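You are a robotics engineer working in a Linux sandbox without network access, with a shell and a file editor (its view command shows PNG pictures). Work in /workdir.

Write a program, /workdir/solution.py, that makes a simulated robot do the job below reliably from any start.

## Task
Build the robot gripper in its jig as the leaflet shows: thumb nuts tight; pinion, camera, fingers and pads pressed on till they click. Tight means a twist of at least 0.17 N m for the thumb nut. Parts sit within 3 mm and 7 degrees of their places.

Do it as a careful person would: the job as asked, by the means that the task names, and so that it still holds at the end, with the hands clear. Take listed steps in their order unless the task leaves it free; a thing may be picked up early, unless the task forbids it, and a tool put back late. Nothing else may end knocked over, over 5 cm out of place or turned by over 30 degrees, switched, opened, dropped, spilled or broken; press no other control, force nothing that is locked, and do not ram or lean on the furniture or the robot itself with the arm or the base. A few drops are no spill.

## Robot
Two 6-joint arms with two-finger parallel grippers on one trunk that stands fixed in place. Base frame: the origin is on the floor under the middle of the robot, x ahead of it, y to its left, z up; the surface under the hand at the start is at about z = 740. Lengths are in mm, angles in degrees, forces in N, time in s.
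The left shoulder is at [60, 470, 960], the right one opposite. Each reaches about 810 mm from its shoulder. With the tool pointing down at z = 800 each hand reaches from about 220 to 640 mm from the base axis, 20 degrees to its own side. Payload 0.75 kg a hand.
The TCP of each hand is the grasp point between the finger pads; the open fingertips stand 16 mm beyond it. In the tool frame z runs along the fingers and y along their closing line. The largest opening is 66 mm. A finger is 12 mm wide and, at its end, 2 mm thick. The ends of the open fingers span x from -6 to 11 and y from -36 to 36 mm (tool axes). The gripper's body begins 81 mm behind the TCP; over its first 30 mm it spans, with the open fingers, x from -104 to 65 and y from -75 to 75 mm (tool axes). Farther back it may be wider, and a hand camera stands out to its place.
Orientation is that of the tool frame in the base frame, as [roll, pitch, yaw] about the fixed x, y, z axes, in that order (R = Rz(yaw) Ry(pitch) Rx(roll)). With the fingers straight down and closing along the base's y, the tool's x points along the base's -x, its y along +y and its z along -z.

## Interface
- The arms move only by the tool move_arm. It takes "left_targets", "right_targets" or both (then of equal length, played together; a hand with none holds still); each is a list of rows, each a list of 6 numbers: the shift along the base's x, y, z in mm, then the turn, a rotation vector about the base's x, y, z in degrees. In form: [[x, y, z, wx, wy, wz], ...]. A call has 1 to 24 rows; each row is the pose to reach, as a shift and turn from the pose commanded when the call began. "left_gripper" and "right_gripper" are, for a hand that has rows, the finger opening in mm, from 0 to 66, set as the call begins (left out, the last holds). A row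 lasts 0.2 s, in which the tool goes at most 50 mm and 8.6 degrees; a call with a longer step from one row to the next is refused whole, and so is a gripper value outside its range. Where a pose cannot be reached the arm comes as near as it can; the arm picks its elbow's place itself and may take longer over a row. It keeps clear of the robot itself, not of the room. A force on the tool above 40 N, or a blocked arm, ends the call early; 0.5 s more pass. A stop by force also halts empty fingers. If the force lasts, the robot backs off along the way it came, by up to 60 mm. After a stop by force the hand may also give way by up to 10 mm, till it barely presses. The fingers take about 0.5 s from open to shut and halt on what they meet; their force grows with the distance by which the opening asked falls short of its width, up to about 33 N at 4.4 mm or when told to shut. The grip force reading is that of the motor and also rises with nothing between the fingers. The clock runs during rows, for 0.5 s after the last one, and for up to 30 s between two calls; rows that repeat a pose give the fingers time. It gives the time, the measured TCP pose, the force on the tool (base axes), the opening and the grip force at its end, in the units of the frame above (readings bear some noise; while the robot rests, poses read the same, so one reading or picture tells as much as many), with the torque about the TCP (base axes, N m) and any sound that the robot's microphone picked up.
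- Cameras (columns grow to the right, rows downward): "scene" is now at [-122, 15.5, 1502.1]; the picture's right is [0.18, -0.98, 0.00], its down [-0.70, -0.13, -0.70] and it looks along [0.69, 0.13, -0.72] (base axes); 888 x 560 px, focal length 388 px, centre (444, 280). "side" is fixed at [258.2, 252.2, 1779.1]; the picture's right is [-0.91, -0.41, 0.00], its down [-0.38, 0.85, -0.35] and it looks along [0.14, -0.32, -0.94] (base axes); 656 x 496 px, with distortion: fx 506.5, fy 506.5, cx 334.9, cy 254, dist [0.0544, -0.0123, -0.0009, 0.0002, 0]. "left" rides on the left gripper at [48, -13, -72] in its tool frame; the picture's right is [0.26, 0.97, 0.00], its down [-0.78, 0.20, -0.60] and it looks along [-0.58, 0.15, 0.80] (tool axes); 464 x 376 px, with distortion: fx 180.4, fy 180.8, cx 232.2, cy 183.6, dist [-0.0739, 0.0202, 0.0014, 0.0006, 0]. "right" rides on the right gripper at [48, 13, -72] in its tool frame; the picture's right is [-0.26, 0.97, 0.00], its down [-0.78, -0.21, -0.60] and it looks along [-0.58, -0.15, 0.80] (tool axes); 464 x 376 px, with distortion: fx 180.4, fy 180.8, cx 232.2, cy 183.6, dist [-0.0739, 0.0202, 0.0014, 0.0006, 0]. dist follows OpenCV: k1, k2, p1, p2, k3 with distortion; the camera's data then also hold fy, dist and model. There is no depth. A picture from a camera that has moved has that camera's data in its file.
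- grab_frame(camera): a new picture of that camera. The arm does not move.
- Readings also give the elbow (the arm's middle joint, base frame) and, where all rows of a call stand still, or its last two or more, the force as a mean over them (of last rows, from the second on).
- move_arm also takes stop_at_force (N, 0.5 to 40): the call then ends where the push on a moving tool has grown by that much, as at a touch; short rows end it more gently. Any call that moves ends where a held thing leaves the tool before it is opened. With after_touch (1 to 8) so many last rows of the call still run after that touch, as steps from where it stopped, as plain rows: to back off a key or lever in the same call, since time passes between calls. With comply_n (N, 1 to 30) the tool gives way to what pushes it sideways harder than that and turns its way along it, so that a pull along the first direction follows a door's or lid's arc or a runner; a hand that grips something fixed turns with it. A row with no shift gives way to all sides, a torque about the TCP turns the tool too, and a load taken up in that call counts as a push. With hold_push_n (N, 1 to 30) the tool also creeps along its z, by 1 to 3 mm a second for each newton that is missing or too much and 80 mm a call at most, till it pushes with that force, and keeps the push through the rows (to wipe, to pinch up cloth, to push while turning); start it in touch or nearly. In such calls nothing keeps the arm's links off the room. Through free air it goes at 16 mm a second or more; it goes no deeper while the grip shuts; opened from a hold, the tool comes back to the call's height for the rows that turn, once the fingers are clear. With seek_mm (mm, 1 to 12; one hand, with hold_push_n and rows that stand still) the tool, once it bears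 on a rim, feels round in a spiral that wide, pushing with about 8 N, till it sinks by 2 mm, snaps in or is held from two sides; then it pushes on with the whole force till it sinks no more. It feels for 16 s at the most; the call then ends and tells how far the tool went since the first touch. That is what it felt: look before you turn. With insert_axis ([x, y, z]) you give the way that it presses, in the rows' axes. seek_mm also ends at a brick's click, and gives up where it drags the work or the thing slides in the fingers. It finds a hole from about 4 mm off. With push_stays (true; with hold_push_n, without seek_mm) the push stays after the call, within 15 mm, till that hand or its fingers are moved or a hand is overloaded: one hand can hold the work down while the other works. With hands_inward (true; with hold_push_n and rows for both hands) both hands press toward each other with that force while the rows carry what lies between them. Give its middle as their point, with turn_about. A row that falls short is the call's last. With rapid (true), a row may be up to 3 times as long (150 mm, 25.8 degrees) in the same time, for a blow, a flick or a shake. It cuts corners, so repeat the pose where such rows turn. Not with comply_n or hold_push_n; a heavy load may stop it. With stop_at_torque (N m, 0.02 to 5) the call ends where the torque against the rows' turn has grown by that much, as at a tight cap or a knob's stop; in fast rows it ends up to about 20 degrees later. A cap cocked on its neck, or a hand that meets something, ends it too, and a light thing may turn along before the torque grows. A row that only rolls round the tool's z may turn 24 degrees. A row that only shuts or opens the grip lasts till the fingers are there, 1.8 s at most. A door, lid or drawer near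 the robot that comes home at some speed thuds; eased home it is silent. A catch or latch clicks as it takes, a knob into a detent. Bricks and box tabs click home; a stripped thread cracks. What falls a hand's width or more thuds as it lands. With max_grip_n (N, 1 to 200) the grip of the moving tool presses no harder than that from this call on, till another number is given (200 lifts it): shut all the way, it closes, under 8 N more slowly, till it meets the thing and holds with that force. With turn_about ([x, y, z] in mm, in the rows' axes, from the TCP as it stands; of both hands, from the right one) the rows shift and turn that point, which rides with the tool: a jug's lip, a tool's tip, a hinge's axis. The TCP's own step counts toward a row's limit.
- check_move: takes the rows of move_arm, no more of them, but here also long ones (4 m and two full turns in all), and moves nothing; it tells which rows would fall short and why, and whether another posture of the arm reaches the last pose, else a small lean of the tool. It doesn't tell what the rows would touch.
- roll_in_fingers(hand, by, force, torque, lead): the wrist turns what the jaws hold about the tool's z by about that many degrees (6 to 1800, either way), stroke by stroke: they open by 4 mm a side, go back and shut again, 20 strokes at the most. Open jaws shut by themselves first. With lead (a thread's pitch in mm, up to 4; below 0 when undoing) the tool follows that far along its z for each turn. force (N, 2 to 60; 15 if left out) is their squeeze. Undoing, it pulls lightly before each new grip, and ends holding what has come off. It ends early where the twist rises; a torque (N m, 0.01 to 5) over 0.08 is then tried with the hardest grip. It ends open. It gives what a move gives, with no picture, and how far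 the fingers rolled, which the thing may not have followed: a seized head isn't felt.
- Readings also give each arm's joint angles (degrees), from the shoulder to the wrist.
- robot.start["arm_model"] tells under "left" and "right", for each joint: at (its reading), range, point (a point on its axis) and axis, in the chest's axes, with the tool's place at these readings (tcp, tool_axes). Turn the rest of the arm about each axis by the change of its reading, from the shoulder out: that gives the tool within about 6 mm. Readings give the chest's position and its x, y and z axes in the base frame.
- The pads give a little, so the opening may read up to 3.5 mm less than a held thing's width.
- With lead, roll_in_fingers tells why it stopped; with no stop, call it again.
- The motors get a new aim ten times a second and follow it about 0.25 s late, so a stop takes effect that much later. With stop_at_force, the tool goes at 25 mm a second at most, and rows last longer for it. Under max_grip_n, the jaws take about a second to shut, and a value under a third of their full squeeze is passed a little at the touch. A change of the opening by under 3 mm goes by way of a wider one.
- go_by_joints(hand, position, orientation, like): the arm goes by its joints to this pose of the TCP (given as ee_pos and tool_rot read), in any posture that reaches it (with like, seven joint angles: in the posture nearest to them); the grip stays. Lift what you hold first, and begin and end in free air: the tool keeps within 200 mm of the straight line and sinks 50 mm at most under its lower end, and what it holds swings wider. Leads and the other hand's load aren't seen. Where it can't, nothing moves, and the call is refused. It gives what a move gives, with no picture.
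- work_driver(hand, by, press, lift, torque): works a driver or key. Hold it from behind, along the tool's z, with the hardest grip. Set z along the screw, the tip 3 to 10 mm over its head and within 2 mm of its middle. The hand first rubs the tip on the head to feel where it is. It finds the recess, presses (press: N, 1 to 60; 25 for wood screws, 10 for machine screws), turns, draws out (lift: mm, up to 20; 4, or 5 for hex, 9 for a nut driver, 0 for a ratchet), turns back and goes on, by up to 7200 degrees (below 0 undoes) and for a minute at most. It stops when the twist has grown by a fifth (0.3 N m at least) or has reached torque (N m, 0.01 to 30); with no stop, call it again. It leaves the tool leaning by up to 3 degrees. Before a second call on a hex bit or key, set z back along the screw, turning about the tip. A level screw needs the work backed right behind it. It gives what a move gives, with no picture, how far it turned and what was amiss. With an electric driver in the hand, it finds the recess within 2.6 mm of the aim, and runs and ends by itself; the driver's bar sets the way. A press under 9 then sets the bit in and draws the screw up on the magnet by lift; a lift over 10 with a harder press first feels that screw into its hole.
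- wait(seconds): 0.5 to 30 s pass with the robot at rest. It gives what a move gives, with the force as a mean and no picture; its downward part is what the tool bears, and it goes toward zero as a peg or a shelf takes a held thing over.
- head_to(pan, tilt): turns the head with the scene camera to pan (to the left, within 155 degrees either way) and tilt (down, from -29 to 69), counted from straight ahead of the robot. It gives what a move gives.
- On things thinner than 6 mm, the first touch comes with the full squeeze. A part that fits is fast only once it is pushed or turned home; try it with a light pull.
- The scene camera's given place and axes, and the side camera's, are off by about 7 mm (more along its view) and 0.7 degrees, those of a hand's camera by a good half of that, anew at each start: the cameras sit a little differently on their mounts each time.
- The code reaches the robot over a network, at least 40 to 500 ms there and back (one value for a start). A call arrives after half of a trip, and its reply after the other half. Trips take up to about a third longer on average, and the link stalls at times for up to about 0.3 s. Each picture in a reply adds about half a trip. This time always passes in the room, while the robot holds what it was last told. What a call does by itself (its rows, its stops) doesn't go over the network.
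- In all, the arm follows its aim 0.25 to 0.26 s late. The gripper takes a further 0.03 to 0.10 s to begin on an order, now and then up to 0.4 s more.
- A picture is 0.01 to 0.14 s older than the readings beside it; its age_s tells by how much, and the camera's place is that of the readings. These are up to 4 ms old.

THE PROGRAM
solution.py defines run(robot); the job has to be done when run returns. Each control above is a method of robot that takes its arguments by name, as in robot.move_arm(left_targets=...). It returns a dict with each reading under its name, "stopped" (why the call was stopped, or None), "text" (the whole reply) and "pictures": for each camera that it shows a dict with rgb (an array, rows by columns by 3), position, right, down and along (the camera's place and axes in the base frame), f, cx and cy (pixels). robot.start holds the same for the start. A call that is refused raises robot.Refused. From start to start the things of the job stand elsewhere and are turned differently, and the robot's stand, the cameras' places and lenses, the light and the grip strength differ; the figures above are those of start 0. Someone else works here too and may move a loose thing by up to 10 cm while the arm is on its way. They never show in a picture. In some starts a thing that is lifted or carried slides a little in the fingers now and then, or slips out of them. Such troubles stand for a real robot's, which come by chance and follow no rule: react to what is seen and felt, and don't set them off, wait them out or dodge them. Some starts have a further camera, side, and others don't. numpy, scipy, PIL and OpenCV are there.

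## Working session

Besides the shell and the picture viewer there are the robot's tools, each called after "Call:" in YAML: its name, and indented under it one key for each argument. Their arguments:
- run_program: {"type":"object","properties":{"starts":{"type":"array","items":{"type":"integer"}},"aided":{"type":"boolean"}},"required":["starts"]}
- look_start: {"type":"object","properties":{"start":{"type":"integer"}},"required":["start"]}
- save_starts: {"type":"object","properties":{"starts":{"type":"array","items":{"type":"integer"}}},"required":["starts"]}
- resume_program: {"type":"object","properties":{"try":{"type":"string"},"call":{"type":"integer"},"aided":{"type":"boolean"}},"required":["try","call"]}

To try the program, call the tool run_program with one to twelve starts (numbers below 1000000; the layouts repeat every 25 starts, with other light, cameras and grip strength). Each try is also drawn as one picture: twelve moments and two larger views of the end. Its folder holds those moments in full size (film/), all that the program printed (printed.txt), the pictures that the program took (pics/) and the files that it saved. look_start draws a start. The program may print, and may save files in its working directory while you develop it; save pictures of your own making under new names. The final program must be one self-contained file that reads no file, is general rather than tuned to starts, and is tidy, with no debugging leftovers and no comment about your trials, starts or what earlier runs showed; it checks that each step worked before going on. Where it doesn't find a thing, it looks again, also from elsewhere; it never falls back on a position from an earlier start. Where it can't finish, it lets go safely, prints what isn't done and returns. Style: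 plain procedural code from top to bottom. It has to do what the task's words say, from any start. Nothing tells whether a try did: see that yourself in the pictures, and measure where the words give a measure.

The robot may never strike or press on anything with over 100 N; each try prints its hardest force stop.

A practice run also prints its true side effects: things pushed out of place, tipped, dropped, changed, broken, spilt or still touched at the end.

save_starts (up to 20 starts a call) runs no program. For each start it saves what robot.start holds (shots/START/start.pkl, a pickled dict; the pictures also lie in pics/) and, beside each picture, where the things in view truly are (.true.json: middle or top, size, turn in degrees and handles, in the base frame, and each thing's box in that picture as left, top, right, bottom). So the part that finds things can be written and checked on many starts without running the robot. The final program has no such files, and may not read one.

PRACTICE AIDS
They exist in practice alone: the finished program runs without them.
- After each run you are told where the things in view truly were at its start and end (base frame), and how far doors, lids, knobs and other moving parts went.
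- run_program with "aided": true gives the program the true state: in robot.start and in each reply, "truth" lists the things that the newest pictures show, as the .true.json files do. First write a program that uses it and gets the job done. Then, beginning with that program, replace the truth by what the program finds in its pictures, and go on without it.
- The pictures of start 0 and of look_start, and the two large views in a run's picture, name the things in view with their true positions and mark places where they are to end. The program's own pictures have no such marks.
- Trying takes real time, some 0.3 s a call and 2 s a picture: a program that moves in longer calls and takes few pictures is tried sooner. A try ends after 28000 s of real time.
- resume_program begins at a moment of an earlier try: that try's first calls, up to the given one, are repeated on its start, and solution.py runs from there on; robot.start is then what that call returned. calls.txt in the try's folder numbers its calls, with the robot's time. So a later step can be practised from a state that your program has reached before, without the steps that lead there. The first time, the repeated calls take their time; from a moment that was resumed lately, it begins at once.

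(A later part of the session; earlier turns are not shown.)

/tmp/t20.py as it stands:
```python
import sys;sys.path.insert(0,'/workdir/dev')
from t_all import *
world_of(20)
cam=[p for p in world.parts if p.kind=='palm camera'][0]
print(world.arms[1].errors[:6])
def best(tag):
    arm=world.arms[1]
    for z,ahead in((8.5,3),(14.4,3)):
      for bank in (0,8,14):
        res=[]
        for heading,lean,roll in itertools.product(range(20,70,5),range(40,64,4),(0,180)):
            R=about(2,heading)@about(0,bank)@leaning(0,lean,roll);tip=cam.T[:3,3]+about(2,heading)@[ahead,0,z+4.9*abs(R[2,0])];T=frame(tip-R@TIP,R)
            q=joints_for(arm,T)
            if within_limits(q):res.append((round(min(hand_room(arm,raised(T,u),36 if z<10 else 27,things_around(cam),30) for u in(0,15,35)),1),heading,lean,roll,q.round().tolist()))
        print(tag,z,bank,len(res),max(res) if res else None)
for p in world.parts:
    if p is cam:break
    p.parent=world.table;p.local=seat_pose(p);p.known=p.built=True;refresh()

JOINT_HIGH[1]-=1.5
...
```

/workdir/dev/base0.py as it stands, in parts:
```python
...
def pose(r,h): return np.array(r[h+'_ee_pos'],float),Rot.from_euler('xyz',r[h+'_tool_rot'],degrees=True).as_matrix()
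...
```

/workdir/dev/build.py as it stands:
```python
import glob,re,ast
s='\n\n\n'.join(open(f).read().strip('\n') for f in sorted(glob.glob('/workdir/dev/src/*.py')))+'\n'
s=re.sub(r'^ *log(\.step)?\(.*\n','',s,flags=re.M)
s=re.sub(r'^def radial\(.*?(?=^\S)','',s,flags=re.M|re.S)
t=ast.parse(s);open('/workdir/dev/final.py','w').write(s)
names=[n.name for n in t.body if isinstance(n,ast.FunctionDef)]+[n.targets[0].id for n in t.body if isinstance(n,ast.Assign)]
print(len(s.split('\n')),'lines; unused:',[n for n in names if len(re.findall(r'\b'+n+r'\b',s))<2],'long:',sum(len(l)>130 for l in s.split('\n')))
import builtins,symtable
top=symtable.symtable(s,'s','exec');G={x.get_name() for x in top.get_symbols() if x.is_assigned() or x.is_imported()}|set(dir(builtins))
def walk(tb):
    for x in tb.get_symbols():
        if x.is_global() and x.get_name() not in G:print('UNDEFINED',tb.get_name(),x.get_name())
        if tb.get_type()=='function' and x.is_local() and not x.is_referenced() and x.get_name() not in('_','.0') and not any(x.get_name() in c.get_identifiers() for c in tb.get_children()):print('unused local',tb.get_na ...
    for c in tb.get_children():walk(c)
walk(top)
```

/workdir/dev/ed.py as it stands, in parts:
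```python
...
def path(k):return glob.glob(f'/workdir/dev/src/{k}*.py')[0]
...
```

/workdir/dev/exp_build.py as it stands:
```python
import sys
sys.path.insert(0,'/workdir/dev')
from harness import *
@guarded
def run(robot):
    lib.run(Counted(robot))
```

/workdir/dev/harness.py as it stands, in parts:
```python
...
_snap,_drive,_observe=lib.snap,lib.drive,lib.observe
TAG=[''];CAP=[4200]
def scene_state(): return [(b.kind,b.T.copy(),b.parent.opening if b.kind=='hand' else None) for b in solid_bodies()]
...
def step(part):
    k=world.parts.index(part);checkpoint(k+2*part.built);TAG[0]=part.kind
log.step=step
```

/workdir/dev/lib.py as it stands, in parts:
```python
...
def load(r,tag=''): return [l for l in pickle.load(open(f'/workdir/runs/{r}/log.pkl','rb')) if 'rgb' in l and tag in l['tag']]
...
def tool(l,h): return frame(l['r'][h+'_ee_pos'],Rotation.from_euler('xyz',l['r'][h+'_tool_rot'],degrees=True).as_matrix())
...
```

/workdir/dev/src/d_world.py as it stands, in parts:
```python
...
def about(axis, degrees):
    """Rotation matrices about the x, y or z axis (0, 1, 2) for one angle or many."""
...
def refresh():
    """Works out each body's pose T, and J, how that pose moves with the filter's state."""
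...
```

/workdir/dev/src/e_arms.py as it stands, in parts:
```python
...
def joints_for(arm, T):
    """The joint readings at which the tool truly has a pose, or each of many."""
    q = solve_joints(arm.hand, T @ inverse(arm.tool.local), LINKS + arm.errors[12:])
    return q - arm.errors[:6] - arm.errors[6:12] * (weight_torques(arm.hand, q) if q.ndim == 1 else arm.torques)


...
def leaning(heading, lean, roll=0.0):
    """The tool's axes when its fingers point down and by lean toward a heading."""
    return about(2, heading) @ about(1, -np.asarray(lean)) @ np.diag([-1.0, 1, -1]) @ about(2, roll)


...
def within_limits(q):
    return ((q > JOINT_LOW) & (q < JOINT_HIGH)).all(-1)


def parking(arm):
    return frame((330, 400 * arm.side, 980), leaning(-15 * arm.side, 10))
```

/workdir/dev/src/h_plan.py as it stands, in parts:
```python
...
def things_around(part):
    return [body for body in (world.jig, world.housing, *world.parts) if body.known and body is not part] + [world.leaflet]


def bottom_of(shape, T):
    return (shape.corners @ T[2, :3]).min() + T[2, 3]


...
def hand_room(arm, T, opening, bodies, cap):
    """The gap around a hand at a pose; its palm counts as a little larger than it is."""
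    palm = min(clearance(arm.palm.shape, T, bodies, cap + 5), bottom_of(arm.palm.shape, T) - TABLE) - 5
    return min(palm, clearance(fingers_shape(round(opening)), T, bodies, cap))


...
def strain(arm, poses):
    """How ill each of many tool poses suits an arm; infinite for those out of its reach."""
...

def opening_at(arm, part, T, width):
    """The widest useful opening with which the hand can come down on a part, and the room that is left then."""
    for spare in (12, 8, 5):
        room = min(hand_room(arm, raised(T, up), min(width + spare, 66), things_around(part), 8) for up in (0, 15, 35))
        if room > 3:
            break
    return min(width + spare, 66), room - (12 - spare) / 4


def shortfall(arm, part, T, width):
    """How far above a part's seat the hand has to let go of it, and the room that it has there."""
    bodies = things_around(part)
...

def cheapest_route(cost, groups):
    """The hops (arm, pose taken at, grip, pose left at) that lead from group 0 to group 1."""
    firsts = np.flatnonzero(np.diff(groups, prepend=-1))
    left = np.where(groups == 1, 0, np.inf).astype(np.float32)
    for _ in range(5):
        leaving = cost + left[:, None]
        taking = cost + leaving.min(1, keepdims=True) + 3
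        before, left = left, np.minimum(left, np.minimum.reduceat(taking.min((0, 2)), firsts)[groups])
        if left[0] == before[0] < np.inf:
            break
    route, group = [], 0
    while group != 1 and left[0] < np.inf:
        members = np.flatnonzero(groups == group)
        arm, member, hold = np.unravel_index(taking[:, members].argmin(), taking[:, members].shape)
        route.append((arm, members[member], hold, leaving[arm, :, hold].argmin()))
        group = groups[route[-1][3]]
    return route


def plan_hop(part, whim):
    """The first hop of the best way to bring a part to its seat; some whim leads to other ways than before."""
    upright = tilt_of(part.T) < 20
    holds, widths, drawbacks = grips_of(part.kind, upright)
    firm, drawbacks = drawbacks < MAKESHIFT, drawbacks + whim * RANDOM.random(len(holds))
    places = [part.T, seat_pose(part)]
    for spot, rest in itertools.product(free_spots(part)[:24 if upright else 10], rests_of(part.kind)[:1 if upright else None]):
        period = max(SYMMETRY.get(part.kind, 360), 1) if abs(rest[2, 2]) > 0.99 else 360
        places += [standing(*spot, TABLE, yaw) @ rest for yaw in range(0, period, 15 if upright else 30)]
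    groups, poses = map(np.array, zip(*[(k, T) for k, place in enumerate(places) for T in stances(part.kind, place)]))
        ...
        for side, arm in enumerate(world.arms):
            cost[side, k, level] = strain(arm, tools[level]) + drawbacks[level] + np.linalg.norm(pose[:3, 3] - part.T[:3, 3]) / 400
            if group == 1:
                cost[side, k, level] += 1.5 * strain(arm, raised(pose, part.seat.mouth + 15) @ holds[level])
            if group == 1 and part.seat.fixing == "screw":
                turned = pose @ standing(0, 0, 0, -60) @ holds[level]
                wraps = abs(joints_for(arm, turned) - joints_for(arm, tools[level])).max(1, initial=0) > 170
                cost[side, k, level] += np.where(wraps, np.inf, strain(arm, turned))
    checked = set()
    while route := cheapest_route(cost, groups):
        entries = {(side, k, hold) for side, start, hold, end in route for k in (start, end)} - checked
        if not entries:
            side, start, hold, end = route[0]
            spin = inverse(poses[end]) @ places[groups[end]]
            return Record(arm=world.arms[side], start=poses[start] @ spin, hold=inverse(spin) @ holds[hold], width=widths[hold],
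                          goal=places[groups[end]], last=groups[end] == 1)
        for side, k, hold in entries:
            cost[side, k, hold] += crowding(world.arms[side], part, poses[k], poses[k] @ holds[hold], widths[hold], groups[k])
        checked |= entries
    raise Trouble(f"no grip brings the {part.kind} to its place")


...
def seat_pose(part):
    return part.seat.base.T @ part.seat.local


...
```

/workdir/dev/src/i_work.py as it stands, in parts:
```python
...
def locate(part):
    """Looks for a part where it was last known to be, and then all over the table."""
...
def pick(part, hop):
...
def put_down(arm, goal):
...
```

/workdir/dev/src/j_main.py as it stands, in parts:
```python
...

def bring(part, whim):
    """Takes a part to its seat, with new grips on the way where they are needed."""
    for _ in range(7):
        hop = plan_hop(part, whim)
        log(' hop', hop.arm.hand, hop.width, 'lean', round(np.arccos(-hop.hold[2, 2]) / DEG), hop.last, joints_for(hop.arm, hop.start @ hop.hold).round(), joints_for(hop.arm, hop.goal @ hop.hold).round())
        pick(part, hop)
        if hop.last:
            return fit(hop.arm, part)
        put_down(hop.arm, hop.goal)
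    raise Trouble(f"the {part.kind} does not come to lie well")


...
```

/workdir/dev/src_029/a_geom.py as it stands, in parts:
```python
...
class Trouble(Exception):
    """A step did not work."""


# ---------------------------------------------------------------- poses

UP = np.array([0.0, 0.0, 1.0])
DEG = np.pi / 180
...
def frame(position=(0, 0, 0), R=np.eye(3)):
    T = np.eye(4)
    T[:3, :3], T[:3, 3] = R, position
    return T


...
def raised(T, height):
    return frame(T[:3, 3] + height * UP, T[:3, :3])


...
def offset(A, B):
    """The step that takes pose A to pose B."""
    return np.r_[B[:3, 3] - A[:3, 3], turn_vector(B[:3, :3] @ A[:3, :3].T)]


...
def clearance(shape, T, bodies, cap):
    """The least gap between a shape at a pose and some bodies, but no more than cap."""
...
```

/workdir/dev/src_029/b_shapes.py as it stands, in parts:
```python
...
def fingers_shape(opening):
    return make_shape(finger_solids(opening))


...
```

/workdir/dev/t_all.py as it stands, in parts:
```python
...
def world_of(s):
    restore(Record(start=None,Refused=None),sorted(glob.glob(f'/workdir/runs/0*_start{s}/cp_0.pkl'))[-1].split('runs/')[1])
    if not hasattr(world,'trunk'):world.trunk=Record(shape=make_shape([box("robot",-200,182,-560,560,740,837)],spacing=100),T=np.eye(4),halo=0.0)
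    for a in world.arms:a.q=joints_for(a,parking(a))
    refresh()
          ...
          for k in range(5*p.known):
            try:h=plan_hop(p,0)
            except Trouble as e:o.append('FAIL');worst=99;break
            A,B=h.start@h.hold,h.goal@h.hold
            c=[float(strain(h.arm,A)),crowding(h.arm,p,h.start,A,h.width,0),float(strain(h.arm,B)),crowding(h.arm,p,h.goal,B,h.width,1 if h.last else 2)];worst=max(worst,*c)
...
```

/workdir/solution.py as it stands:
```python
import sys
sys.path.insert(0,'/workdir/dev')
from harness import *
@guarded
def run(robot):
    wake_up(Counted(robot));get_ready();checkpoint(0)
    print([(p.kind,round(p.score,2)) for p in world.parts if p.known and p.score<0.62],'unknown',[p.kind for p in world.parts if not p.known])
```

```bash
cd /workdir; cat >> /tmp/t20.py <<'E'
JOINT_HIGH[1]+=1.5
[p for p in world.parts if p.kind=='orange finger'][0].known=False
best('nofinger');JOINT_HIGH[1]-=1.5;best('nofinger worse')
E
sed -i "s/^best('step')//; s/;best('worse')//" /tmp/t20.py; python /tmp/t20.py
```

```text
[-0.69  0.16 -0.6   2.29 -0.78 -4.08]
nofinger 8.5 0 28 (np.float64(-5.1), 50, 60, 0, [32.0, 68.0, 53.0, 85.0, 17.0, -93.0])
nofinger 8.5 8 29 (np.float64(-4.6), 45, 60, 0, [32.0, 68.0, 54.0, 88.0, 17.0, -86.0])
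nofinger 8.5 14 26 (np.float64(-6.0), 40, 56, 0, [32.0, 68.0, 51.0, 68.0, 17.0, -59.0])
nofinger 14.4 0 40 (np.float64(-3.0), 50, 52, 0, [33.0, 68.0, 46.0, 41.0, 22.0, -49.0])
nofinger 14.4 8 36 (np.float64(-2.6), 45, 56, 0, [32.0, 67.0, 51.0, 63.0, 18.0, -61.0])
nofinger 14.4 14 33 (np.float64(1.3), 45, 60, 0, [31.0, 68.0, 52.0, 85.0, 21.0, -78.0])
nofinger worse 8.5 0 7 (np.float64(-13.8), 40, 52, 180, [36.0, 67.0, 52.0, 18.0, 11.0, 161.0])
nofinger worse 8.5 8 6 (np.float64(-14.3), 35, 56, 0, [35.0, 66.0, 54.0, 50.0, 7.0, -41.0])
nofinger worse 8.5 14 11 (np.float64(-11.6), 35, 60, 0, [34.0, 67.0, 57.0, 110.0, 10.0, -97.0])
nofinger worse 14.4 0 20 (np.float64(-9.4), 45, 60, 0, [34.0, 66.0, 56.0, 93.0, 11.0, -97.0])
nofinger worse 14.4 8 22 (np.float64(-8.6), 40, 52, 180, [34.0, 67.0, 51.0, 40.0, 16.0, 145.0])
nofinger worse 14.4 14 20 (np.float64(-5.3), 40, 60, 0, [33.0, 67.0, 55.0, 94.0, 15.0, -84.0])
```

```bash
cd /workdir; cat > /tmp/t20.py <<'E'
import sys;sys.path.insert(0,'/workdir/dev')
from t_all import *
world_of(20)
cam=[p for p in world.parts if p.kind=='palm camera'][0]
def best(tag):
    arm=world.arms[1]
    for z,ahead in((9.5,2),(14.4,2)):
      for bank in (0,12):
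        res=[]
        for heading,lean,roll in itertools.product(range(20,80,5),range(32,64,4),(0,180)):
            R=about(2,heading)@about(0,bank)@leaning(0,lean,roll);tip=cam.T[:3,3]+about(2,heading)@[ahead,0,z+4.9*abs(R[2,0])];T=frame(tip-R@TIP,R)
            q=joints_for(arm,T)
            if within_limits(q):res.append((round(float(hand_room(arm,T,36 if z<10 else 27,things_around(cam),30)),1),heading,lean,roll,q.round().astype(int).tolist(),T))
        if res:
            b=max(res,key=lambda r:r[0]);print(tag,z,bank,len(res),b[:5],[(getattr(o,'kind','leaf'),round(float(c))) for o in things_around(cam) if (c:=clearance(arm.palm.shape,b[5],[o],20))<10],round(bottom_of(arm.palm.shape,b[5])-TABLE))
for p in world.parts:
    if p is cam:break
    p.parent=world.table;p.local=seat_pose(p);p.known=p.built=True;refresh()
best('68.2');JOINT_HIGH[1]+=1.5;best('69.7')
E
python /tmp/t20.py; python - <<'E'
import pickle,glob,numpy as np
for f in sorted(glob.glob('/workdir/runs/0*/moves.pkl')):
    try:M=pickle.load(open(f,'rb'))
    except Exception as e:continue
    if M and 'q' in M[0] and 'aim' in M[0]:
        m=max(M,key=lambda m:m['q'][1])
        if m['q'][1]>67:print(f[14:-10],m['q'][1].round(2),m['aim'][1].round(2))
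E
```

```text
68.2 9.5 0 36 (-7.2, 50, 52, 180, [33, 68, 49, 46, 20, 126]) [('housing', 3), ('deck', 7), ('spacer', 8), ('cover', 0), ('orange finger', -2)] 0
68.2 9.5 12 31 (-11.6, 30, 48, 0, [35, 68, 46, 13, 19, 1]) [('housing', -7), ('spacer', 3), ('cover', -3), ('orange finger', -6)] 30
68.2 14.4 0 43 (-4.7, 50, 52, 0, [33, 68, 47, 42, 21, -49]) [('housing', 6), ('deck', 9), ('spacer', 10), ('cover', 2), ('orange finger', 0)] 27
68.2 14.4 12 37 (-7.1, 35, 48, 0, [34, 68, 45, 25, 22, -14]) [('housing', 1), ('spacer', 9), ('cover', 2), ('orange finger', -2)] 34
69.7 9.5 0 50 (-5.3, 50, 48, 180, [33, 69, 44, 31, 25, 141]) [('housing', 2), ('deck', 8), ('spacer', 8), ('cover', 0), ('orange finger', 0)] 10
69.7 9.5 12 41 (-9.2, 45, 52, 0, [31, 70, 45, 49, 25, -45]) [('housing', 8), ('cover', 4), ('orange finger', -4)] 23
69.7 14.4 0 54 (-2.8, 50, 48, 180, [33, 68, 45, 30, 25, 142]) [('housing', 5), ('cover', 2), ('orange finger', 2)] 15
69.7 14.4 12 45 (-2.4, 40, 48, 0, [33, 69, 42, 33, 26, -25]) [('housing', 5), ('cover', 3), ('orange finger', 3)] 34Traceback (most recent call last):
  File "<stdin>", line 6, in <module>
  File "<stdin>", line 6, in <lambda>
KeyError: 'q'
```

```bash
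cd /workdir; python - <<'E'
import pickle,glob,numpy as np
for f in sorted(glob.glob('/workdir/runs/0*/moves.pkl')):
    try:M=[m for m in pickle.load(open(f,'rb')) if 'q' in m and 'aim' in m]
    except Exception as e:continue
    if M:
        m=max(M,key=lambda m:m['q'][1])
        if m['q'][1]>67.5:print(f[14:-10],m['q'][1].round(2),m['aim'][1].round(2))
d=pickle.load(open(glob.glob('/workdir/shots/*/start.pkl')[0],'rb'))
print([j['range'] for j in d['arm_model']['right']['joints']] if 'joints' in d['arm_model']['right'] else d['arm_model']['right'].keys())
E
dev/e <<'E'
fn('''
def opening_at(arm, part, T, width):
    """The widest useful opening with which the hand can come down on a part, and the room that is left then."""
    choices = []
    for spare in (12, 8, 5):
        room = min(hand_room(arm, raised(T, up), min(width + spare, 66), things_around(part), 8) for up in (0, 15, 35))
        choices.append((room - (12 - spare) / 4, min(width + spare, 66)))
        if room > 3:
            break
    return max(choices)[::-1]
''')
fn('''
def crowding(arm, part, pose, T, width, group, daring=0.0):
    """What it costs that things are in the way of a grip at a part's place (group 0), its seat (1) or on the table."""
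    if group == 1:
        short, room = shortfall(arm, part, T, width)
        return 0.2 * short + 4 * max(1 - room, 0) ** 2 if room > -1.5 else np.inf
    if group > 1 and clearance(part.shape, pose, things_around(part), 12) < 12:
        return np.inf
    fingers = fingers_shape(width + 5)
    if bottom_of(fingers, T) < TABLE + 0.3 or clearance(fingers, T, things_around(part), 1) < 0:
        return np.inf
    room = opening_at(arm, part, T, width)[1]
    return (8 - room) ** 2 / 12 + 6 * max(-room, 0) if room > -1 - daring else np.inf
''')
rep('''def cheapest_route(cost, groups):
    """The hops (arm, pose taken at, grip, pose left at) that lead from group 0 to group 1."""''','''def cheapest_route(cost, groups, goals):
    """The hops (arm, pose taken at, grip, pose left at) that lead from group 0 to one of some others."""''')
rep("np.where(groups == 1, 0, np.inf)","np.where(np.isin(groups, goals), 0, np.inf)")
rep("while group != 1 and left[0]","while group not in goals and left[0]")
rep('''def plan_hop(part, whim):
    """The first hop of the best way to bring a part to its seat; some whim leads to other ways than before."""''','''def plan_hop(part, whim, away_from=None):
    """The first hop of the best way to bring a part to its seat, or away from another; whim leads to new and bolder ways."""''')
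rep('''    checked = set()
    while route := cheapest_route(cost, groups):''','''    checked, goals = set(), [k for k, T in enumerate(places) if k > 1 and distance(T, away_from.T) > 170] if away_from else [1]
    while route := cheapest_route(cost, groups, goals):''')
rep('''            cost[side, k, hold] += crowding(world.arms[side], part, poses[k], poses[k] @ holds[hold], widths[hold], groups[k])
''','''            cost[side, k, hold] += crowding(world.arms[side], part, poses[k], poses[k] @ holds[hold], widths[hold], groups[k],
                                            min(2 * whim, 6))
''')
rep('''    raise Trouble(f"no grip brings the {part.kind} to its place")''','''    raise NoGrip(f"no grip brings the {part.kind} to its place")''')
rep('''    """A step did not work."""
''','''    """A step did not work."""


class NoGrip(Trouble):
    """No hand can get at a part."""
''')
rep('''def bring(part, whim):''','''def make_room(part):
    """Sets aside the loose part that is nearest to this one."""
    near = [other for other in world.parts if other is not part and other.known and not other.built and not other.at_seat]
    for other in sorted(near, key=lambda other: distance(other.T, part.T))[:3]:
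        with contextlib.suppress(NoGrip):
            if distance(other.T, part.T) < 110 + other.shape.radius:
                locate(other)
                hop = plan_hop(other, 0.0, part)
                pick(other, hop)
                return put_down(hop.arm, hop.goal)


def bring(part, whim):''')
rep('''        hop = plan_hop(part, whim)
        log(''','''        try:
            hop = plan_hop(part, whim)
        except NoGrip:
            make_room(part)
            raise
        log(''')
E
grep -n "def " dev/src/a_geom.py; grep -n "np.linalg.norm(.*\[:3, 3\] - .*\[:3, 3\])" dev/src/*.py | cut -c1-200
```

```text
015_start2 71.41 69.0
029_start1 69.54 69.0
029_start14 68.17 66.67
dict_keys(['at', 'range', 'point', 'axis', 'slides', 'tcp', 'tool_axes'])
33:def unit(v):
37:def dot(a, b):
41:def turn(x, y, z):
46:def turn_vector(R):
50:def frame(position=(0, 0, 0), R=np.eye(3)):
56:def standing(x, y, z, yaw=0.0):
60:def inverse(T):
64:def apply(T, points):
68:def raised(T, height):
72:def nudged(T, step):
77:def offset(A, B):
82:def yaw_of(T):
86:def tilt_of(T):
90:def wrap(angle, period=360.0):
96:def rect(x0, x1, y0, y1, z):
100:def ring(radius, z, x=0.0, y=0.0, sides=16):
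106:def box(stuff, x0, x1, y0, y1, z0, z1, fillet=0.0):
110:def lathe(stuff, profile, x=0.0, y=0.0):
115:def faces_and_edges(points):
128:def gaps(shape, points):
133:def make_shape(solids, rims=(), spacing=2.0):
178:def least_gap(shape, points, cap):
183:def clearance(shape, T, bodies, cap):
194:def cast(shape, T, eye, targets, grow=0.0):
dev/src/h_plan.py:232:            cost[side, k, level] = strain(arm, tools[level]) + drawbacks[level] + np.linalg.norm(pose[:3, 3] - part.T[:3, 3]) / 400
```

```bash
cd /workdir; dev/e <<'E'
rep('''def yaw_of(T):''','''def distance(A, B):
    return np.linalg.norm(A[:3, 3] - B[:3, 3])


def yaw_of(T):''')
rep("np.linalg.norm(pose[:3, 3] - part.T[:3, 3]) / 400","distance(pose, part.T) / 400")
rep("np.linalg.norm(offset(arm.tool.T, parking(arm))[:3]) > 40","distance(arm.tool.T, parking(arm)) > 40")
rep("JOINT_HIGH = np.array([170, 68.2, 172, 168, 120, 169])","JOINT_HIGH = np.array([170, 69.6, 172, 168, 120, 169])\nAIM_RANGE = np.array([[-173, -98, 18, -171, 3, -172], [171.6, 69.8, 173.6, 169.6, 121.6, 170.6]])")
rep("JOINT_LOW - MARGINS, JOINT_HIGH + 1.6","*AIM_RANGE",2)
rep("MARGINS = np.array([3, 3, 9, 3, 4, 3])\n","")
rep('''                cost[side, k, level] += 1.5 * strain(arm, raised(pose, part.seat.mouth + 15) @ holds[level])
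''','''                for height, weight in ((part.seat.mouth + 15, 1.5), (-13, 0.1)):
                    cost[side, k, level] += weight * strain(arm, raised(pose, height) @ holds[level])
''')
E
grep -n MARGINS dev/src/*; python - <<'E'
s=open('/workdir/dev/t_all.py').read()
s=s.replace('''            try:h=plan_hop(p,0)
            except Trouble as e:o.append('FAIL');worst=99;break
''','''            h=None
            for m in range(5):
              try:h=plan_hop(p,.8*m);break
              except Trouble as e:
                o.append('FAIL');worst=99
                lib.locate=lib.pick=lambda *a:None
                def pick(q,h):q.parent=world.table;q.local=h.goal;refresh();o.append('moved '+q.kind)
                lib.pick=pick;lib.put_down=lambda *a:None;make_room(p)
            if not h:break
''')
open('/workdir/dev/t_all.py','w').write(s)
E
time LIM=7 dev/all a,e,i,o,u
```

```text
20 36 palm camera[652, -38] FAIL moved orange finger FAIL r15z18 h50l48(5,inf)>h0l48(1,0) l24z6 h-100l28(0,0)>h-40l28(0,0)
real	2m11.503s
user	4m18.208s
sys	0m0.200s
```

```bash
cd /workdir; sed -i 's/checkpoint(k+2\*part.built)/checkpoint(f"{k}b" if part.built else k)/' dev/harness.py; sed -i 's/CAP=\[4200\]/CAP=[4600]/' dev/harness.py; python dev/build.py | tail -5; python -m pyflakes dev/final.py 2>&1 | head; cp dev/exp_build.py solution.py; cp -r dev/src dev/src_031
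```

```text
unused local lower trim
unused local ease_home aside
unused local engage trim
unused local tighten axis
unused local build_in trouble
python3.13: No module named pyflakes
```

Call:
run_program:
  starts: [2,8,14,45,31,35,46,30,26,11]
  aided: true

```text
start 2: the program ran to its end; ended at 2075 s after 1291 calls; force stops 0; side effects: none; picture: runs/031_start2/film.png
truly, at the start (base frame, mm): servo motor middle [414.0, 158.0, 767.0], turned -106.0 degrees; motor controller middle [397.0, 218.0, 760.0], turned -85.0 degrees; battery pack middle [346.0, 275.0, 760.0], turned -74.0 degrees; guide deck middle [522.0, 162.0, 751.0], turned -87.0 degrees; slotted cover middle [660.0, 248.0, 748.0], turned -108.0 degrees; orange rack bar middle [316.0, -204.0, 757.0], turned -62.0 degrees; steel roller middle [417.0, -122.0, 745.0], turned -59.0 degrees; cover spacer middle [634.0, -319.0, 746.0], turned -77.0 degrees; blue rack bar middle [453.0, -366.0, 757.0], turned -111.0 degrees; steel roller middle [453.0, -212.0, 745.0], turned -79.0 degrees; cover spacer middle [510.0, -418.0, 746.0], turned -115.0 degrees; brass pinion middle [562.0, 316.0, 745.0], turned -110.0 degrees; thumb nut middle [667.0, -127.0, 751.0], turned -58.0 degrees; thumb nut middle [557.0, -254.0, 751.0], turned -67.0 degrees; palm camera middle [619.0, -220.0, 749.0], turned -106.0 degrees; orange finger middle [579.0, -385.0, 770.0], turned -92.0 degrees
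truly, at the end (base frame, mm): servo motor middle [555.0, -54.0, 779.0], turned -90.0 degrees; motor controller middle [555.0, -99.0, 772.0], turned -90.0 degrees; battery pack middle [556.0, -14.0, 772.0], turned -90.0 degrees; guide deck middle [556.0, -64.0, 795.0], turned -90.0 degrees; slotted cover middle [660.0, 248.0, 748.0], turned -108.0 degrees; orange rack bar middle [561.0, -73.0, 813.0], turned -90.0 degrees; steel roller middle [631.0, -10.0, 746.0], turned -25.0 degrees; cover spacer middle [556.0, -136.0, 802.0], turned -54.0 degrees; blue rack bar middle [552.0, -56.0, 813.0], turned 88.0 degrees; steel roller middle [453.0, -212.0, 745.0], turned -79.0 degrees; cover spacer middle [555.0, 8.0, 802.0], turned -152.0 degrees; brass pinion middle [556.0, -64.0, 802.0], turned -65.0 degrees; thumb nut middle [426.0, -98.0, 751.0], turned -99.0 degrees; thumb nut middle [557.0, -254.0, 751.0], turned -67.0 degrees; palm camera middle [619.0, -220.0, 749.0], turned -106.0 degrees; orange finger middle [579.0, -385.0, 770.0], turned -92.0 degrees
Stopped: no grip brings the roller to its place. Not done: roller, roller, cover, palm camera, thumb nut, thumb nut, blue finger, orange finger, blue pad, orange pad

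start 8: the program ran to its end; ended at 4601 s after 2339 calls; force stops 0; side effects: gr tip0 is still touched; picture: runs/031_start8/film.png
truly, at the start (base frame, mm): servo motor middle [411.0, 139.0, 767.0], turned -90.0 degrees; motor controller middle [428.0, 221.0, 760.0], turned -115.0 degrees; battery pack middle [467.0, 306.0, 760.0], turned -76.0 degrees; guide deck middle [550.0, 195.0, 751.0], turned -96.0 degrees; slotted cover middle [643.0, 200.0, 748.0], turned -95.0 degrees; orange rack bar middle [350.0, -155.0, 757.0], turned -79.0 degrees; steel roller middle [459.0, -142.0, 745.0], turned -117.0 degrees; cover spacer middle [480.0, -395.0, 746.0], turned -62.0 degrees; blue rack bar middle [328.0, -370.0, 757.0], turned -74.0 degrees; steel roller middle [416.0, -220.0, 745.0], turned -55.0 degrees; cover spacer middle [488.0, -337.0, 746.0], turned -109.0 degrees; brass pinion middle [513.0, 331.0, 745.0], turned -106.0 degrees; thumb nut middle [657.0, -188.0, 751.0], turned -97.0 degrees; thumb nut middle [599.0, -310.0, 751.0], turned -102.0 degrees; palm camera middle [659.0, -131.0, 749.0], turned -106.0 degrees; orange finger middle [589.0, -384.0, 770.0], turned -57.0 degrees
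truly, at the end (base frame, mm): servo motor middle [555.0, -56.0, 779.0], turned -90.0 degrees; motor controller middle [556.0, -99.0, 772.0], turned 90.0 degrees; battery pack middle [556.0, -16.0, 772.0], turned 90.0 degrees; guide deck middle [555.0, -66.0, 795.0], turned -90.0 degrees; slotted cover middle [555.0, -66.0, 816.0], turned 90.0 degrees; orange rack bar middle [560.0, -75.0, 813.0], turned -90.0 degrees; cover spacer middle [556.0, -138.0, 802.0], turned -109.0 degrees; blue rack bar middle [550.0, -56.0, 813.0], turned 91.0 degrees; steel roller middle [579.0, -66.0, 801.0], turned -157.0 degrees; cover spacer middle [555.0, 6.0, 802.0], turned -157.0 degrees; brass pinion middle [555.0, -66.0, 802.0], turned -26.0 degrees; thumb nut middle [555.0, -138.0, 827.0], turned -64.0 degrees; thumb nut middle [555.0, 6.0, 827.0], turned 2.0 degrees; palm camera middle [555.0, -66.0, 826.0], turned -106.0 degrees; orange finger middle [555.0, -103.0, 847.0], turned -91.0 degrees; blue finger middle [555.0, -28.0, 847.0], turned 91.0 degrees
G[0],t=world.reply['time_s'],pose=read_pose(arm.hand),args=(a,k),reply={x:y for x,y in world.reply.items() if x not in('pictures','truth')}))
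                          ~~~~~~^^^^^^^^^^^^^^^^^
  File "/workdir/dev/src/e_arms.py", line 100, in drive
    take_reply(world.robot.move_arm(**options))
               ~~~~~~~~~~~~~~~~~~~~^^^^^^^^^^^
  File "/workdir/dev/harness.py", line 38, in f
    if world.reply['time_s']>CAP[0] or os.path.exists('STOP'):raise RuntimeError('time cap')
                                                              ^^^^^^^^^^^^^^^^^^^^^^^^^^^^^^
RuntimeError: time cap

start 14: the program ran to its end; ended at 3486 s after 2016 calls; force stops 0; side effects: none; picture: runs/031_start14/film.png
truly, at the start (base frame, mm): servo motor middle [378.0, 212.0, 767.0], turned -124.0 degrees; motor controller middle [319.0, 264.0, 760.0], turned -91.0 degrees; battery pack middle [551.0, 432.0, 760.0], turned -61.0 degrees; guide deck middle [537.0, 273.0, 751.0], turned -97.0 degrees; slotted cover middle [668.0, 294.0, 748.0], turned -72.0 degrees; orange rack bar middle [349.0, -69.0, 757.0], turned -67.0 degrees; steel roller middle [402.0, -85.0, 745.0], turned -88.0 degrees; cover spacer middle [617.0, -235.0, 746.0], turned -58.0 degrees; blue rack bar middle [473.0, -164.0, 757.0], turned -100.0 degrees; steel roller middle [402.0, -121.0, 745.0], turned -80.0 degrees; cover spacer middle [415.0, -271.0, 746.0], turned -62.0 degrees; brass pinion middle [453.0, 447.0, 745.0], turned -106.0 degrees; thumb nut middle [568.0, -150.0, 751.0], turned -78.0 degrees; thumb nut middle [615.0, -134.0, 751.0], turned -67.0 degrees; palm camera middle [668.0, -125.0, 749.0], turned -94.0 degrees; orange finger middle [570.0, -220.0, 770.0], turned -71.0 degrees
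truly, at the end (base frame, mm): servo motor middle [556.0, 45.0, 779.0], turned -90.0 degrees; motor controller middle [555.0, 1.0, 772.0], turned 90.0 degrees; battery pack middle [556.0, 85.0, 772.0], turned 90.0 degrees; guide deck middle [556.0, 35.0, 795.0], turned 90.0 degrees; slotted cover middle [555.0, 36.0, 816.0], turned -90.0 degrees; orange rack bar middle [561.0, 25.0, 813.0], turned -90.0 degrees; steel roller middle [532.0, 36.0, 801.0], turned -52.0 degrees; cover spacer middle [555.0, -36.0, 802.0], turned -83.0 degrees; blue rack bar middle [551.0, 45.0, 813.0], turned 90.0 degrees; steel roller middle [579.0, 35.0, 801.0], turned -32.0 degrees; cover spacer middle [555.0, 108.0, 802.0], turned -11.0 degrees; brass pinion middle [556.0, 35.0, 802.0], turned 155.0 degrees; thumb nut middle [556.0, 107.0, 827.0], turned -116.0 degrees; thumb nut middle [555.0, -37.0, 827.0], turned -34.0 degrees; palm camera middle [555.0, 36.0, 826.0], turned -43.0 degrees; orange finger middle [556.0, -3.0, 847.0], turned -92.0 degrees
The gripper is built.

start 45: the program ran to its end; ended at 3974 s after 2415 calls; force stops 0; side effects: none; picture: runs/031_start45/film.png
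truly, at the start (base frame, mm): servo motor middle [427.0, 183.0, 767.0], turned -104.0 degrees; motor controller middle [334.0, 190.0, 760.0], turned -62.0 degrees; battery pack middle [321.0, 252.0, 760.0], turned -84.0 degrees; guide deck middle [521.0, 300.0, 751.0], turned -99.0 degrees; slotted cover middle [627.0, 255.0, 748.0], turned -92.0 degrees; orange rack bar middle [459.0, -169.0, 757.0], turned -57.0 degrees; steel roller middle [397.0, -94.0, 745.0], turned -58.0 degrees; cover spacer middle [422.0, -275.0, 746.0], turned -59.0 degrees; blue rack bar middle [308.0, -175.0, 757.0], turned -112.0 degrees; steel roller middle [514.0, -182.0, 745.0], turned -88.0 degrees; cover spacer middle [635.0, -269.0, 746.0], turned -92.0 degrees; brass pinion middle [518.0, 440.0, 745.0], turned -124.0 degrees; thumb nut middle [467.0, -92.0, 751.0], turned -64.0 degrees; thumb nut middle [573.0, -211.0, 751.0], turned -111.0 degrees; palm camera middle [647.0, -39.0, 749.0], turned -76.0 degrees; orange finger middle [609.0, -146.0, 770.0], turned -58.0 degrees
truly, at the end (base frame, mm): servo motor middle [555.0, 44.0, 779.0], turned -90.0 degrees; motor controller middle [555.0, 0.0, 772.0], turned 90.0 degrees; battery pack middle [556.0, 84.0, 772.0], turned 90.0 degrees; guide deck middle [555.0, 34.0, 795.0], turned -90.0 degrees; slotted cover middle [555.0, 34.0, 816.0], turned -91.0 degrees; orange rack bar middle [560.0, 22.0, 813.0], turned -90.0 degrees; steel roller middle [579.0, 34.0, 801.0], turned -31.0 degrees; cover spacer middle [555.0, 106.0, 802.0], turned 7.0 degrees; blue rack bar middle [551.0, 43.0, 813.0], turned 89.0 degrees; steel roller middle [532.0, 34.0, 801.0], turned -135.0 degrees; cover spacer middle [554.0, -38.0,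 802.0], turned -45.0 degrees; brass pinion middle [555.0, 34.0, 802.0], turned 167.0 degrees; thumb nut middle [555.0, -38.0, 827.0], turned -40.0 degrees; thumb nut middle [555.0, 106.0, 827.0], turned -101.0 degrees; palm camera middle [555.0, 34.0, 826.0], turned 176.0 degrees; orange finger middle [555.0, -5.0, 847.0], turned -90.0 degrees
The gripper is built.

start 31: the program ran to its end; ended at 3358 s after 1618 calls; force stops 0; side effects: none; picture: runs/031_start31/film.png
truly, at the start (base frame, mm): servo motor middle [367.0, 150.0, 767.0], turned -127.0 degrees; motor controller middle [407.0, 230.0, 760.0], turned -123.0 degrees; battery pack middle [538.0, 413.0, 760.0], turned -67.0 degrees; guide deck middle [533.0, 278.0, 751.0], turned -78.0 degrees; slotted cover middle [683.0, 324.0, 748.0], turned -103.0 degrees; orange rack bar middle [336.0, -130.0, 757.0], turned -59.0 degrees; steel roller middle [405.0, -88.0, 745.0], turned -109.0 degrees; cover spacer middle [409.0, -201.0, 746.0], turned -81.0 degrees; blue rack bar middle [354.0, -262.0, 757.0], turned -84.0 degrees; steel roller middle [641.0, -128.0, 745.0], turned -69.0 degrees; cover spacer middle [403.0, -256.0, 746.0], turned -91.0 degrees; brass pinion middle [591.0, 416.0, 745.0], turned -73.0 degrees; thumb nut middle [585.0, -142.0, 751.0], turned -75.0 degrees; thumb nut middle [569.0, -209.0, 751.0], turned -77.0 degrees; palm camera middle [658.0, -63.0, 749.0], turned -74.0 degrees; orange finger middle [551.0, -265.0, 770.0], turned -100.0 degrees
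truly, at the end (base frame, mm): servo motor middle [556.0, 44.0, 779.0], turned -90.0 degrees; motor controller middle [556.0, 1.0, 772.0], turned 90.0 degrees; battery pack middle [556.0, 85.0, 772.0], turned 90.0 degrees; guide deck middle [556.0, 35.0, 795.0], turned -90.0 degrees; slotted cover middle [555.0, 34.0, 816.0], turned -90.0 degrees; orange rack bar middle [561.0, 24.0, 813.0], turned -90.0 degrees; cover spacer middle [556.0, 106.0, 802.0], turned -9.0 degrees; blue rack bar middle [551.0, 44.0, 813.0], turned 90.0 degrees; steel roller middle [532.0, 35.0, 801.0], turned -38.0 degrees; cover spacer middle [556.0, -38.0, 802.0], turned -142.0 degrees; brass pinion middle [556.0, 34.0, 802.0], turned -143.0 degrees; thumb nut middle [556.0, -38.0, 827.0], turned -34.0 degrees; thumb nut middle [556.0, 106.0, 827.0], turned -96.0 degrees; palm camera middle [555.0, 34.0, 826.0], turned -54.0 degrees; orange finger middle [556.0, -4.0, 847.0], turned -91.0 degrees; blue finger middle [556.0, 72.0, 847.0], turned 89.0 degrees
The gripper is built.

start 35: the program ran to its end; ended at 3806 s after 2004 calls; force stops 0; side effects: none; picture: runs/031_start35/film.png
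truly, at the start (base frame, mm): servo motor middle [361.0, 200.0, 767.0], turned -90.0 degrees; motor controller middle [436.0, 226.0, 760.0], turned -76.0 degrees; battery pack middle [375.0, 314.0, 760.0], turned -65.0 degrees; guide deck middle [521.0, 301.0, 751.0], turned -82.0 degrees; slotted cover middle [639.0, 356.0, 748.0], turned -85.0 degrees; orange rack bar middle [412.0, -52.0, 757.0], turned -74.0 degrees; steel roller middle [432.0, -117.0, 745.0], turned -55.0 degrees; cover spacer middle [444.0, -159.0, 746.0], turned -66.0 degrees; blue rack bar middle [400.0, -293.0, 757.0], turned -113.0 degrees; steel roller middle [484.0, -147.0, 745.0], turned -52.0 degrees; cover spacer middle [454.0, -208.0, 746.0], turned -125.0 degrees; brass pinion middle [446.0, 341.0, 745.0], turned -65.0 degrees; thumb nut middle [565.0, -133.0, 751.0], turned -101.0 degrees; thumb nut middle [609.0, -115.0, 751.0], turned -100.0 degrees; palm camera middle [663.0, -77.0, 749.0], turned -101.0 degrees; orange finger middle [585.0, -278.0, 770.0], turned -58.0 degrees
truly, at the end (base frame, mm): servo motor middle [555.0, 45.0, 779.0], turned -90.0 degrees; motor controller middle [556.0, 2.0, 772.0], turned -90.0 degrees; battery pack middle [555.0, 85.0, 772.0], turned 90.0 degrees; guide deck middle [555.0, 35.0, 795.0], turned -91.0 degrees; slotted cover middle [554.0, 35.0, 816.0], turned -90.0 degrees; orange rack bar middle [560.0, 29.0, 813.0], turned -91.0 degrees; steel roller middle [532.0, 36.0, 801.0], turned 4.0 degrees; cover spacer middle [555.0, 107.0, 802.0], turned 30.0 degrees; blue rack bar middle [550.0, 48.0, 813.0], turned 90.0 degrees; steel roller middle [578.0, 36.0, 801.0], turned 7.0 degrees; cover spacer middle [554.0, -37.0, 802.0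], turned -176.0 degrees; brass pinion middle [555.0, 35.0, 802.0], turned -134.0 degrees; thumb nut middle [556.0, 107.0, 827.0], turned -169.0 degrees; thumb nut middle [555.0, -37.0, 827.0], turned -83.0 degrees; palm camera middle [554.0, 35.0, 826.0], turned -82.0 degrees; orange finger middle [555.0, 1.0, 847.0], turned -91.0 degrees
The gripper is built.

start 46: the program ran to its end; ended at 3717 s after 1853 calls; force stops 0; side effects: none; picture: runs/031_start46/film.png
truly, at the start (base frame, mm): servo motor middle [459.0, 253.0, 767.0], turned -104.0 degrees; motor controller middle [343.0, 303.0, 760.0], turned -117.0 degrees; battery pack middle [402.0, 399.0, 760.0], turned -77.0 degrees; guide deck middle [538.0, 306.0, 751.0], turned -95.0 degrees; slotted cover middle [647.0, 322.0, 748.0], turned -108.0 degrees; orange rack bar middle [355.0, -108.0, 757.0], turned -83.0 degrees; steel roller middle [635.0, -170.0, 745.0], turned -66.0 degrees; cover spacer middle [475.0, -221.0, 746.0], turned -85.0 degrees; blue rack bar middle [352.0, -273.0, 757.0], turned -63.0 degrees; steel roller middle [527.0, -159.0, 745.0], turned -64.0 degrees; cover spacer middle [468.0, -183.0, 746.0], turned -58.0 degrees; brass pinion middle [505.0, 494.0, 745.0], turned -60.0 degrees; thumb nut middle [582.0, -142.0, 751.0], turned -58.0 degrees; thumb nut middle [573.0, -208.0, 751.0], turned -111.0 degrees; palm camera middle [650.0, -67.0, 749.0], turned -102.0 degrees; orange finger middle [565.0, -267.0, 770.0], turned -97.0 degrees
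truly, at the end (base frame, mm): servo motor middle [556.0, 44.0, 779.0], turned -90.0 degrees; motor controller middle [556.0, 0.0, 772.0], turned 90.0 degrees; battery pack middle [556.0, 84.0, 772.0], turned 90.0 degrees; guide deck middle [555.0, 34.0, 795.0], turned -90.0 degrees; slotted cover middle [555.0, 34.0, 816.0], turned 90.0 degrees; orange rack bar middle [560.0, 25.0, 813.0], turned -90.0 degrees; steel roller middle [532.0, 34.0, 801.0], turned -36.0 degrees; cover spacer middle [555.0, 106.0, 802.0], turned -15.0 degrees; steel roller middle [579.0, 34.0, 801.0], turned -127.0 degrees; cover spacer middle [555.0, -38.0, 802.0], turned -86.0 degrees; brass pinion middle [556.0, 34.0, 802.0], turned -150.0 degrees; thumb nut middle [555.0, -38.0, 827.0], turned -16.0 degrees; thumb nut middle [555.0, 106.0, 827.0], turned -2.0 degrees; palm camera middle [555.0, 34.0, 826.0], turned -103.0 degrees; orange finger middle [555.0, -3.0, 848.0], turned -89.0 degrees; blue finger middle [554.0, 72.0, 847.0], turned 90.0 degrees
The gripper is built.

start 30: the program ran to its end; ended at 3341 s after 1710 calls; force stops 1, the hardest at 40 N; side effects: none; picture: runs/031_start30/film.png
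truly, at the start (base frame, mm): servo motor middle [403.0, 216.0, 767.0], turned -92.0 degrees; motor controller middle [346.0, 225.0, 760.0], turned -86.0 degrees; battery pack middle [357.0, 379.0, 760.0], turned -54.0 degrees; guide deck middle [532.0, 265.0, 751.0], turned -79.0 degrees; slotted cover middle [658.0, 312.0, 748.0], turned -92.0 degrees; orange rack bar middle [399.0, -111.0, 757.0], turned -91.0 degrees; steel roller middle [480.0, -156.0, 745.0], turned -87.0 degrees; cover spacer middle [470.0, -187.0, 746.0], turned -103.0 degrees; blue rack bar middle [335.0, -148.0, 757.0], turned -100.0 degrees; steel roller middle [528.0, -157.0, 745.0], turned -98.0 degrees; cover spacer middle [544.0, -311.0, 746.0], turned -95.0 degrees; brass pinion middle [563.0, 426.0, 745.0], turned -59.0 degrees; thumb nut middle [467.0, -62.0, 751.0], turned -93.0 degrees; thumb nut middle [609.0, -121.0, 751.0], turned -93.0 degrees; palm camera middle [658.0, -142.0, 749.0], turned -113.0 degrees; orange finger middle [571.0, -200.0, 770.0], turned -95.0 degrees
truly, at the end (base frame, mm): servo motor middle [555.0, 45.0, 779.0], turned -90.0 degrees; motor controller middle [555.0, 0.0, 772.0], turned -90.0 degrees; battery pack middle [555.0, 85.0, 772.0], turned 90.0 degrees; guide deck middle [555.0, 34.0, 795.0], turned -90.0 degrees; slotted cover middle [554.0, 34.0, 816.0], turned 90.0 degrees; orange rack bar middle [560.0, 23.0, 813.0], turned -91.0 degrees; steel roller middle [531.0, 35.0, 801.0], turned -37.0 degrees; cover spacer middle [554.0, 106.0, 802.0], turned -110.0 degrees; blue rack bar middle [550.0, 44.0, 813.0], turned 90.0 degrees; steel roller middle [578.0, 34.0, 801.0], turned -71.0 degrees; cover spacer middle [554.0, -38.0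, 802.0], turned -108.0 degrees; thumb nut middle [555.0, 106.0, 827.0], turned -68.0 degrees; thumb nut middle [555.0, -38.0, 827.0], turned -110.0 degrees; palm camera middle [554.0, 34.0, 826.0], turned -69.0 degrees; orange finger middle [555.0, -4.0, 848.0], turned -93.0 degrees; blue finger middle [554.0, 72.0, 847.0], turned 89.0 degrees
The gripper is built.

start 26: the program ran to its end; ended at 3744 s after 2049 calls; force stops 0; side effects: none; picture: runs/031_start26/film.png
truly, at the start (base frame, mm): servo motor middle [459.0, 154.0, 767.0], turned -80.0 degrees; motor controller middle [384.0, 152.0, 760.0], turned -71.0 degrees; battery pack middle [309.0, 188.0, 760.0], turned -101.0 degrees; guide deck middle [527.0, 198.0, 751.0], turned -93.0 degrees; slotted cover middle [653.0, 160.0, 748.0], turned -69.0 degrees; orange rack bar middle [316.0, -152.0, 757.0], turned -106.0 degrees; steel roller middle [404.0, -128.0, 745.0], turned -89.0 degrees; cover spacer middle [477.0, -328.0, 746.0], turned -84.0 degrees; blue rack bar middle [324.0, -309.0, 757.0], turned -101.0 degrees; steel roller middle [422.0, -299.0, 745.0], turned -93.0 degrees; cover spacer middle [498.0, -275.0, 746.0], turned -98.0 degrees; brass pinion middle [563.0, 360.0, 745.0], turned -77.0 degrees; thumb nut middle [683.0, -184.0, 751.0], turned -116.0 degrees; thumb nut middle [712.0, -237.0, 751.0], turned -86.0 degrees; palm camera middle [557.0, -267.0, 749.0], turned -96.0 degrees; orange finger middle [600.0, -257.0, 770.0], turned -102.0 degrees
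truly, at the end (base frame, mm): servo motor middle [556.0, -56.0, 779.0], turned -90.0 degrees; motor controller middle [556.0, -99.0, 772.0], turned -90.0 degrees; battery pack middle [556.0, -15.0, 772.0], turned -91.0 degrees; guide deck middle [556.0, -65.0, 795.0], turned -90.0 degrees; slotted cover middle [555.0, -66.0, 816.0], turned -90.0 degrees; orange rack bar middle [561.0, -74.0, 813.0], turned -90.0 degrees; steel roller middle [580.0, -65.0, 801.0], turned -84.0 degrees; blue rack bar middle [551.0, -54.0, 813.0], turned 91.0 degrees; steel roller middle [533.0, -65.0, 801.0], turned -51.0 degrees; cover spacer middle [555.0, -138.0, 802.0], turned -53.0 degrees; brass pinion middle [556.0, -66.0, 802.0], turned -134.0 degrees; thumb nut middle [555.0, 6.0, 827.0], turned -104.0 degrees; thumb nut middle [555.0, -138.0, 827.0], turned -78.0 degrees; palm camera middle [555.0, -66.0, 826.0], turned -24.0 degrees; orange finger middle [556.0, -102.0, 847.0], turned -88.0 degrees; blue finger middle [555.0, -26.0, 847.0], turned 91.0 degrees
The gripper is built.

start 11: the program ran to its end; ended at 2900 s after 1655 calls; force stops 0; side effects: none; picture: runs/031_start11/film.png
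truly, at the start (base frame, mm): servo motor middle [394.0, 24.0, 767.0], turned -57.0 degrees; motor controller middle [344.0, 149.0, 760.0], turned -70.0 degrees; battery pack middle [398.0, 278.0, 760.0], turned -70.0 degrees; guide deck middle [542.0, 247.0, 751.0], turned -108.0 degrees; slotted cover middle [649.0, 219.0, 748.0], turned -95.0 degrees; orange rack bar middle [357.0, -242.0, 757.0], turned -93.0 degrees; steel roller middle [474.0, -238.0, 745.0], turned -87.0 degrees; cover spacer middle [439.0, -376.0, 746.0], turned -102.0 degrees; blue rack bar middle [420.0, -245.0, 757.0], turned -81.0 degrees; steel roller middle [435.0, -157.0, 745.0], turned -68.0 degrees; cover spacer middle [630.0, -441.0, 746.0], turned -98.0 degrees; brass pinion middle [411.0, 382.0, 745.0], turned -68.0 degrees; thumb nut middle [663.0, -116.0, 751.0], turned -64.0 degrees; thumb nut middle [664.0, -184.0, 751.0], turned -71.0 degrees; palm camera middle [692.0, -232.0, 749.0], turned -75.0 degrees; orange finger middle [587.0, -277.0, 770.0], turned -103.0 degrees
truly, at the end (base frame, mm): servo motor middle [555.0, -56.0, 779.0], turned -91.0 degrees; motor controller middle [555.0, -100.0, 772.0], turned -90.0 degrees; battery pack middle [556.0, -16.0, 772.0], turned -90.0 degrees; guide deck middle [554.0, -66.0, 795.0], turned -90.0 degrees; slotted cover middle [554.0, -66.0, 816.0], turned -90.0 degrees; orange rack bar middle [560.0, -76.0, 813.0], turned -90.0 degrees; steel roller middle [578.0, -66.0, 801.0], turned -151.0 degrees; cover spacer middle [554.0, 6.0, 802.0], turned -138.0 degrees; blue rack bar middle [550.0, -56.0, 813.0], turned 90.0 degrees; steel roller middle [531.0, -66.0, 801.0], turned -69.0 degrees; cover spacer middle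 [555.0, -138.0, 802.0], turned -136.0 degrees; brass pinion middle [555.0, -66.0, 802.0], turned -52.0 degrees; thumb nut middle [555.0, -138.0, 827.0], turned -88.0 degrees; thumb nut middle [555.0, 6.0, 827.0], turned -74.0 degrees; palm camera middle [554.0, -66.0, 826.0], turned -43.0 degrees; orange finger middle [555.0, -104.0, 847.0], turned -91.0 degrees
The gripper is built.
```

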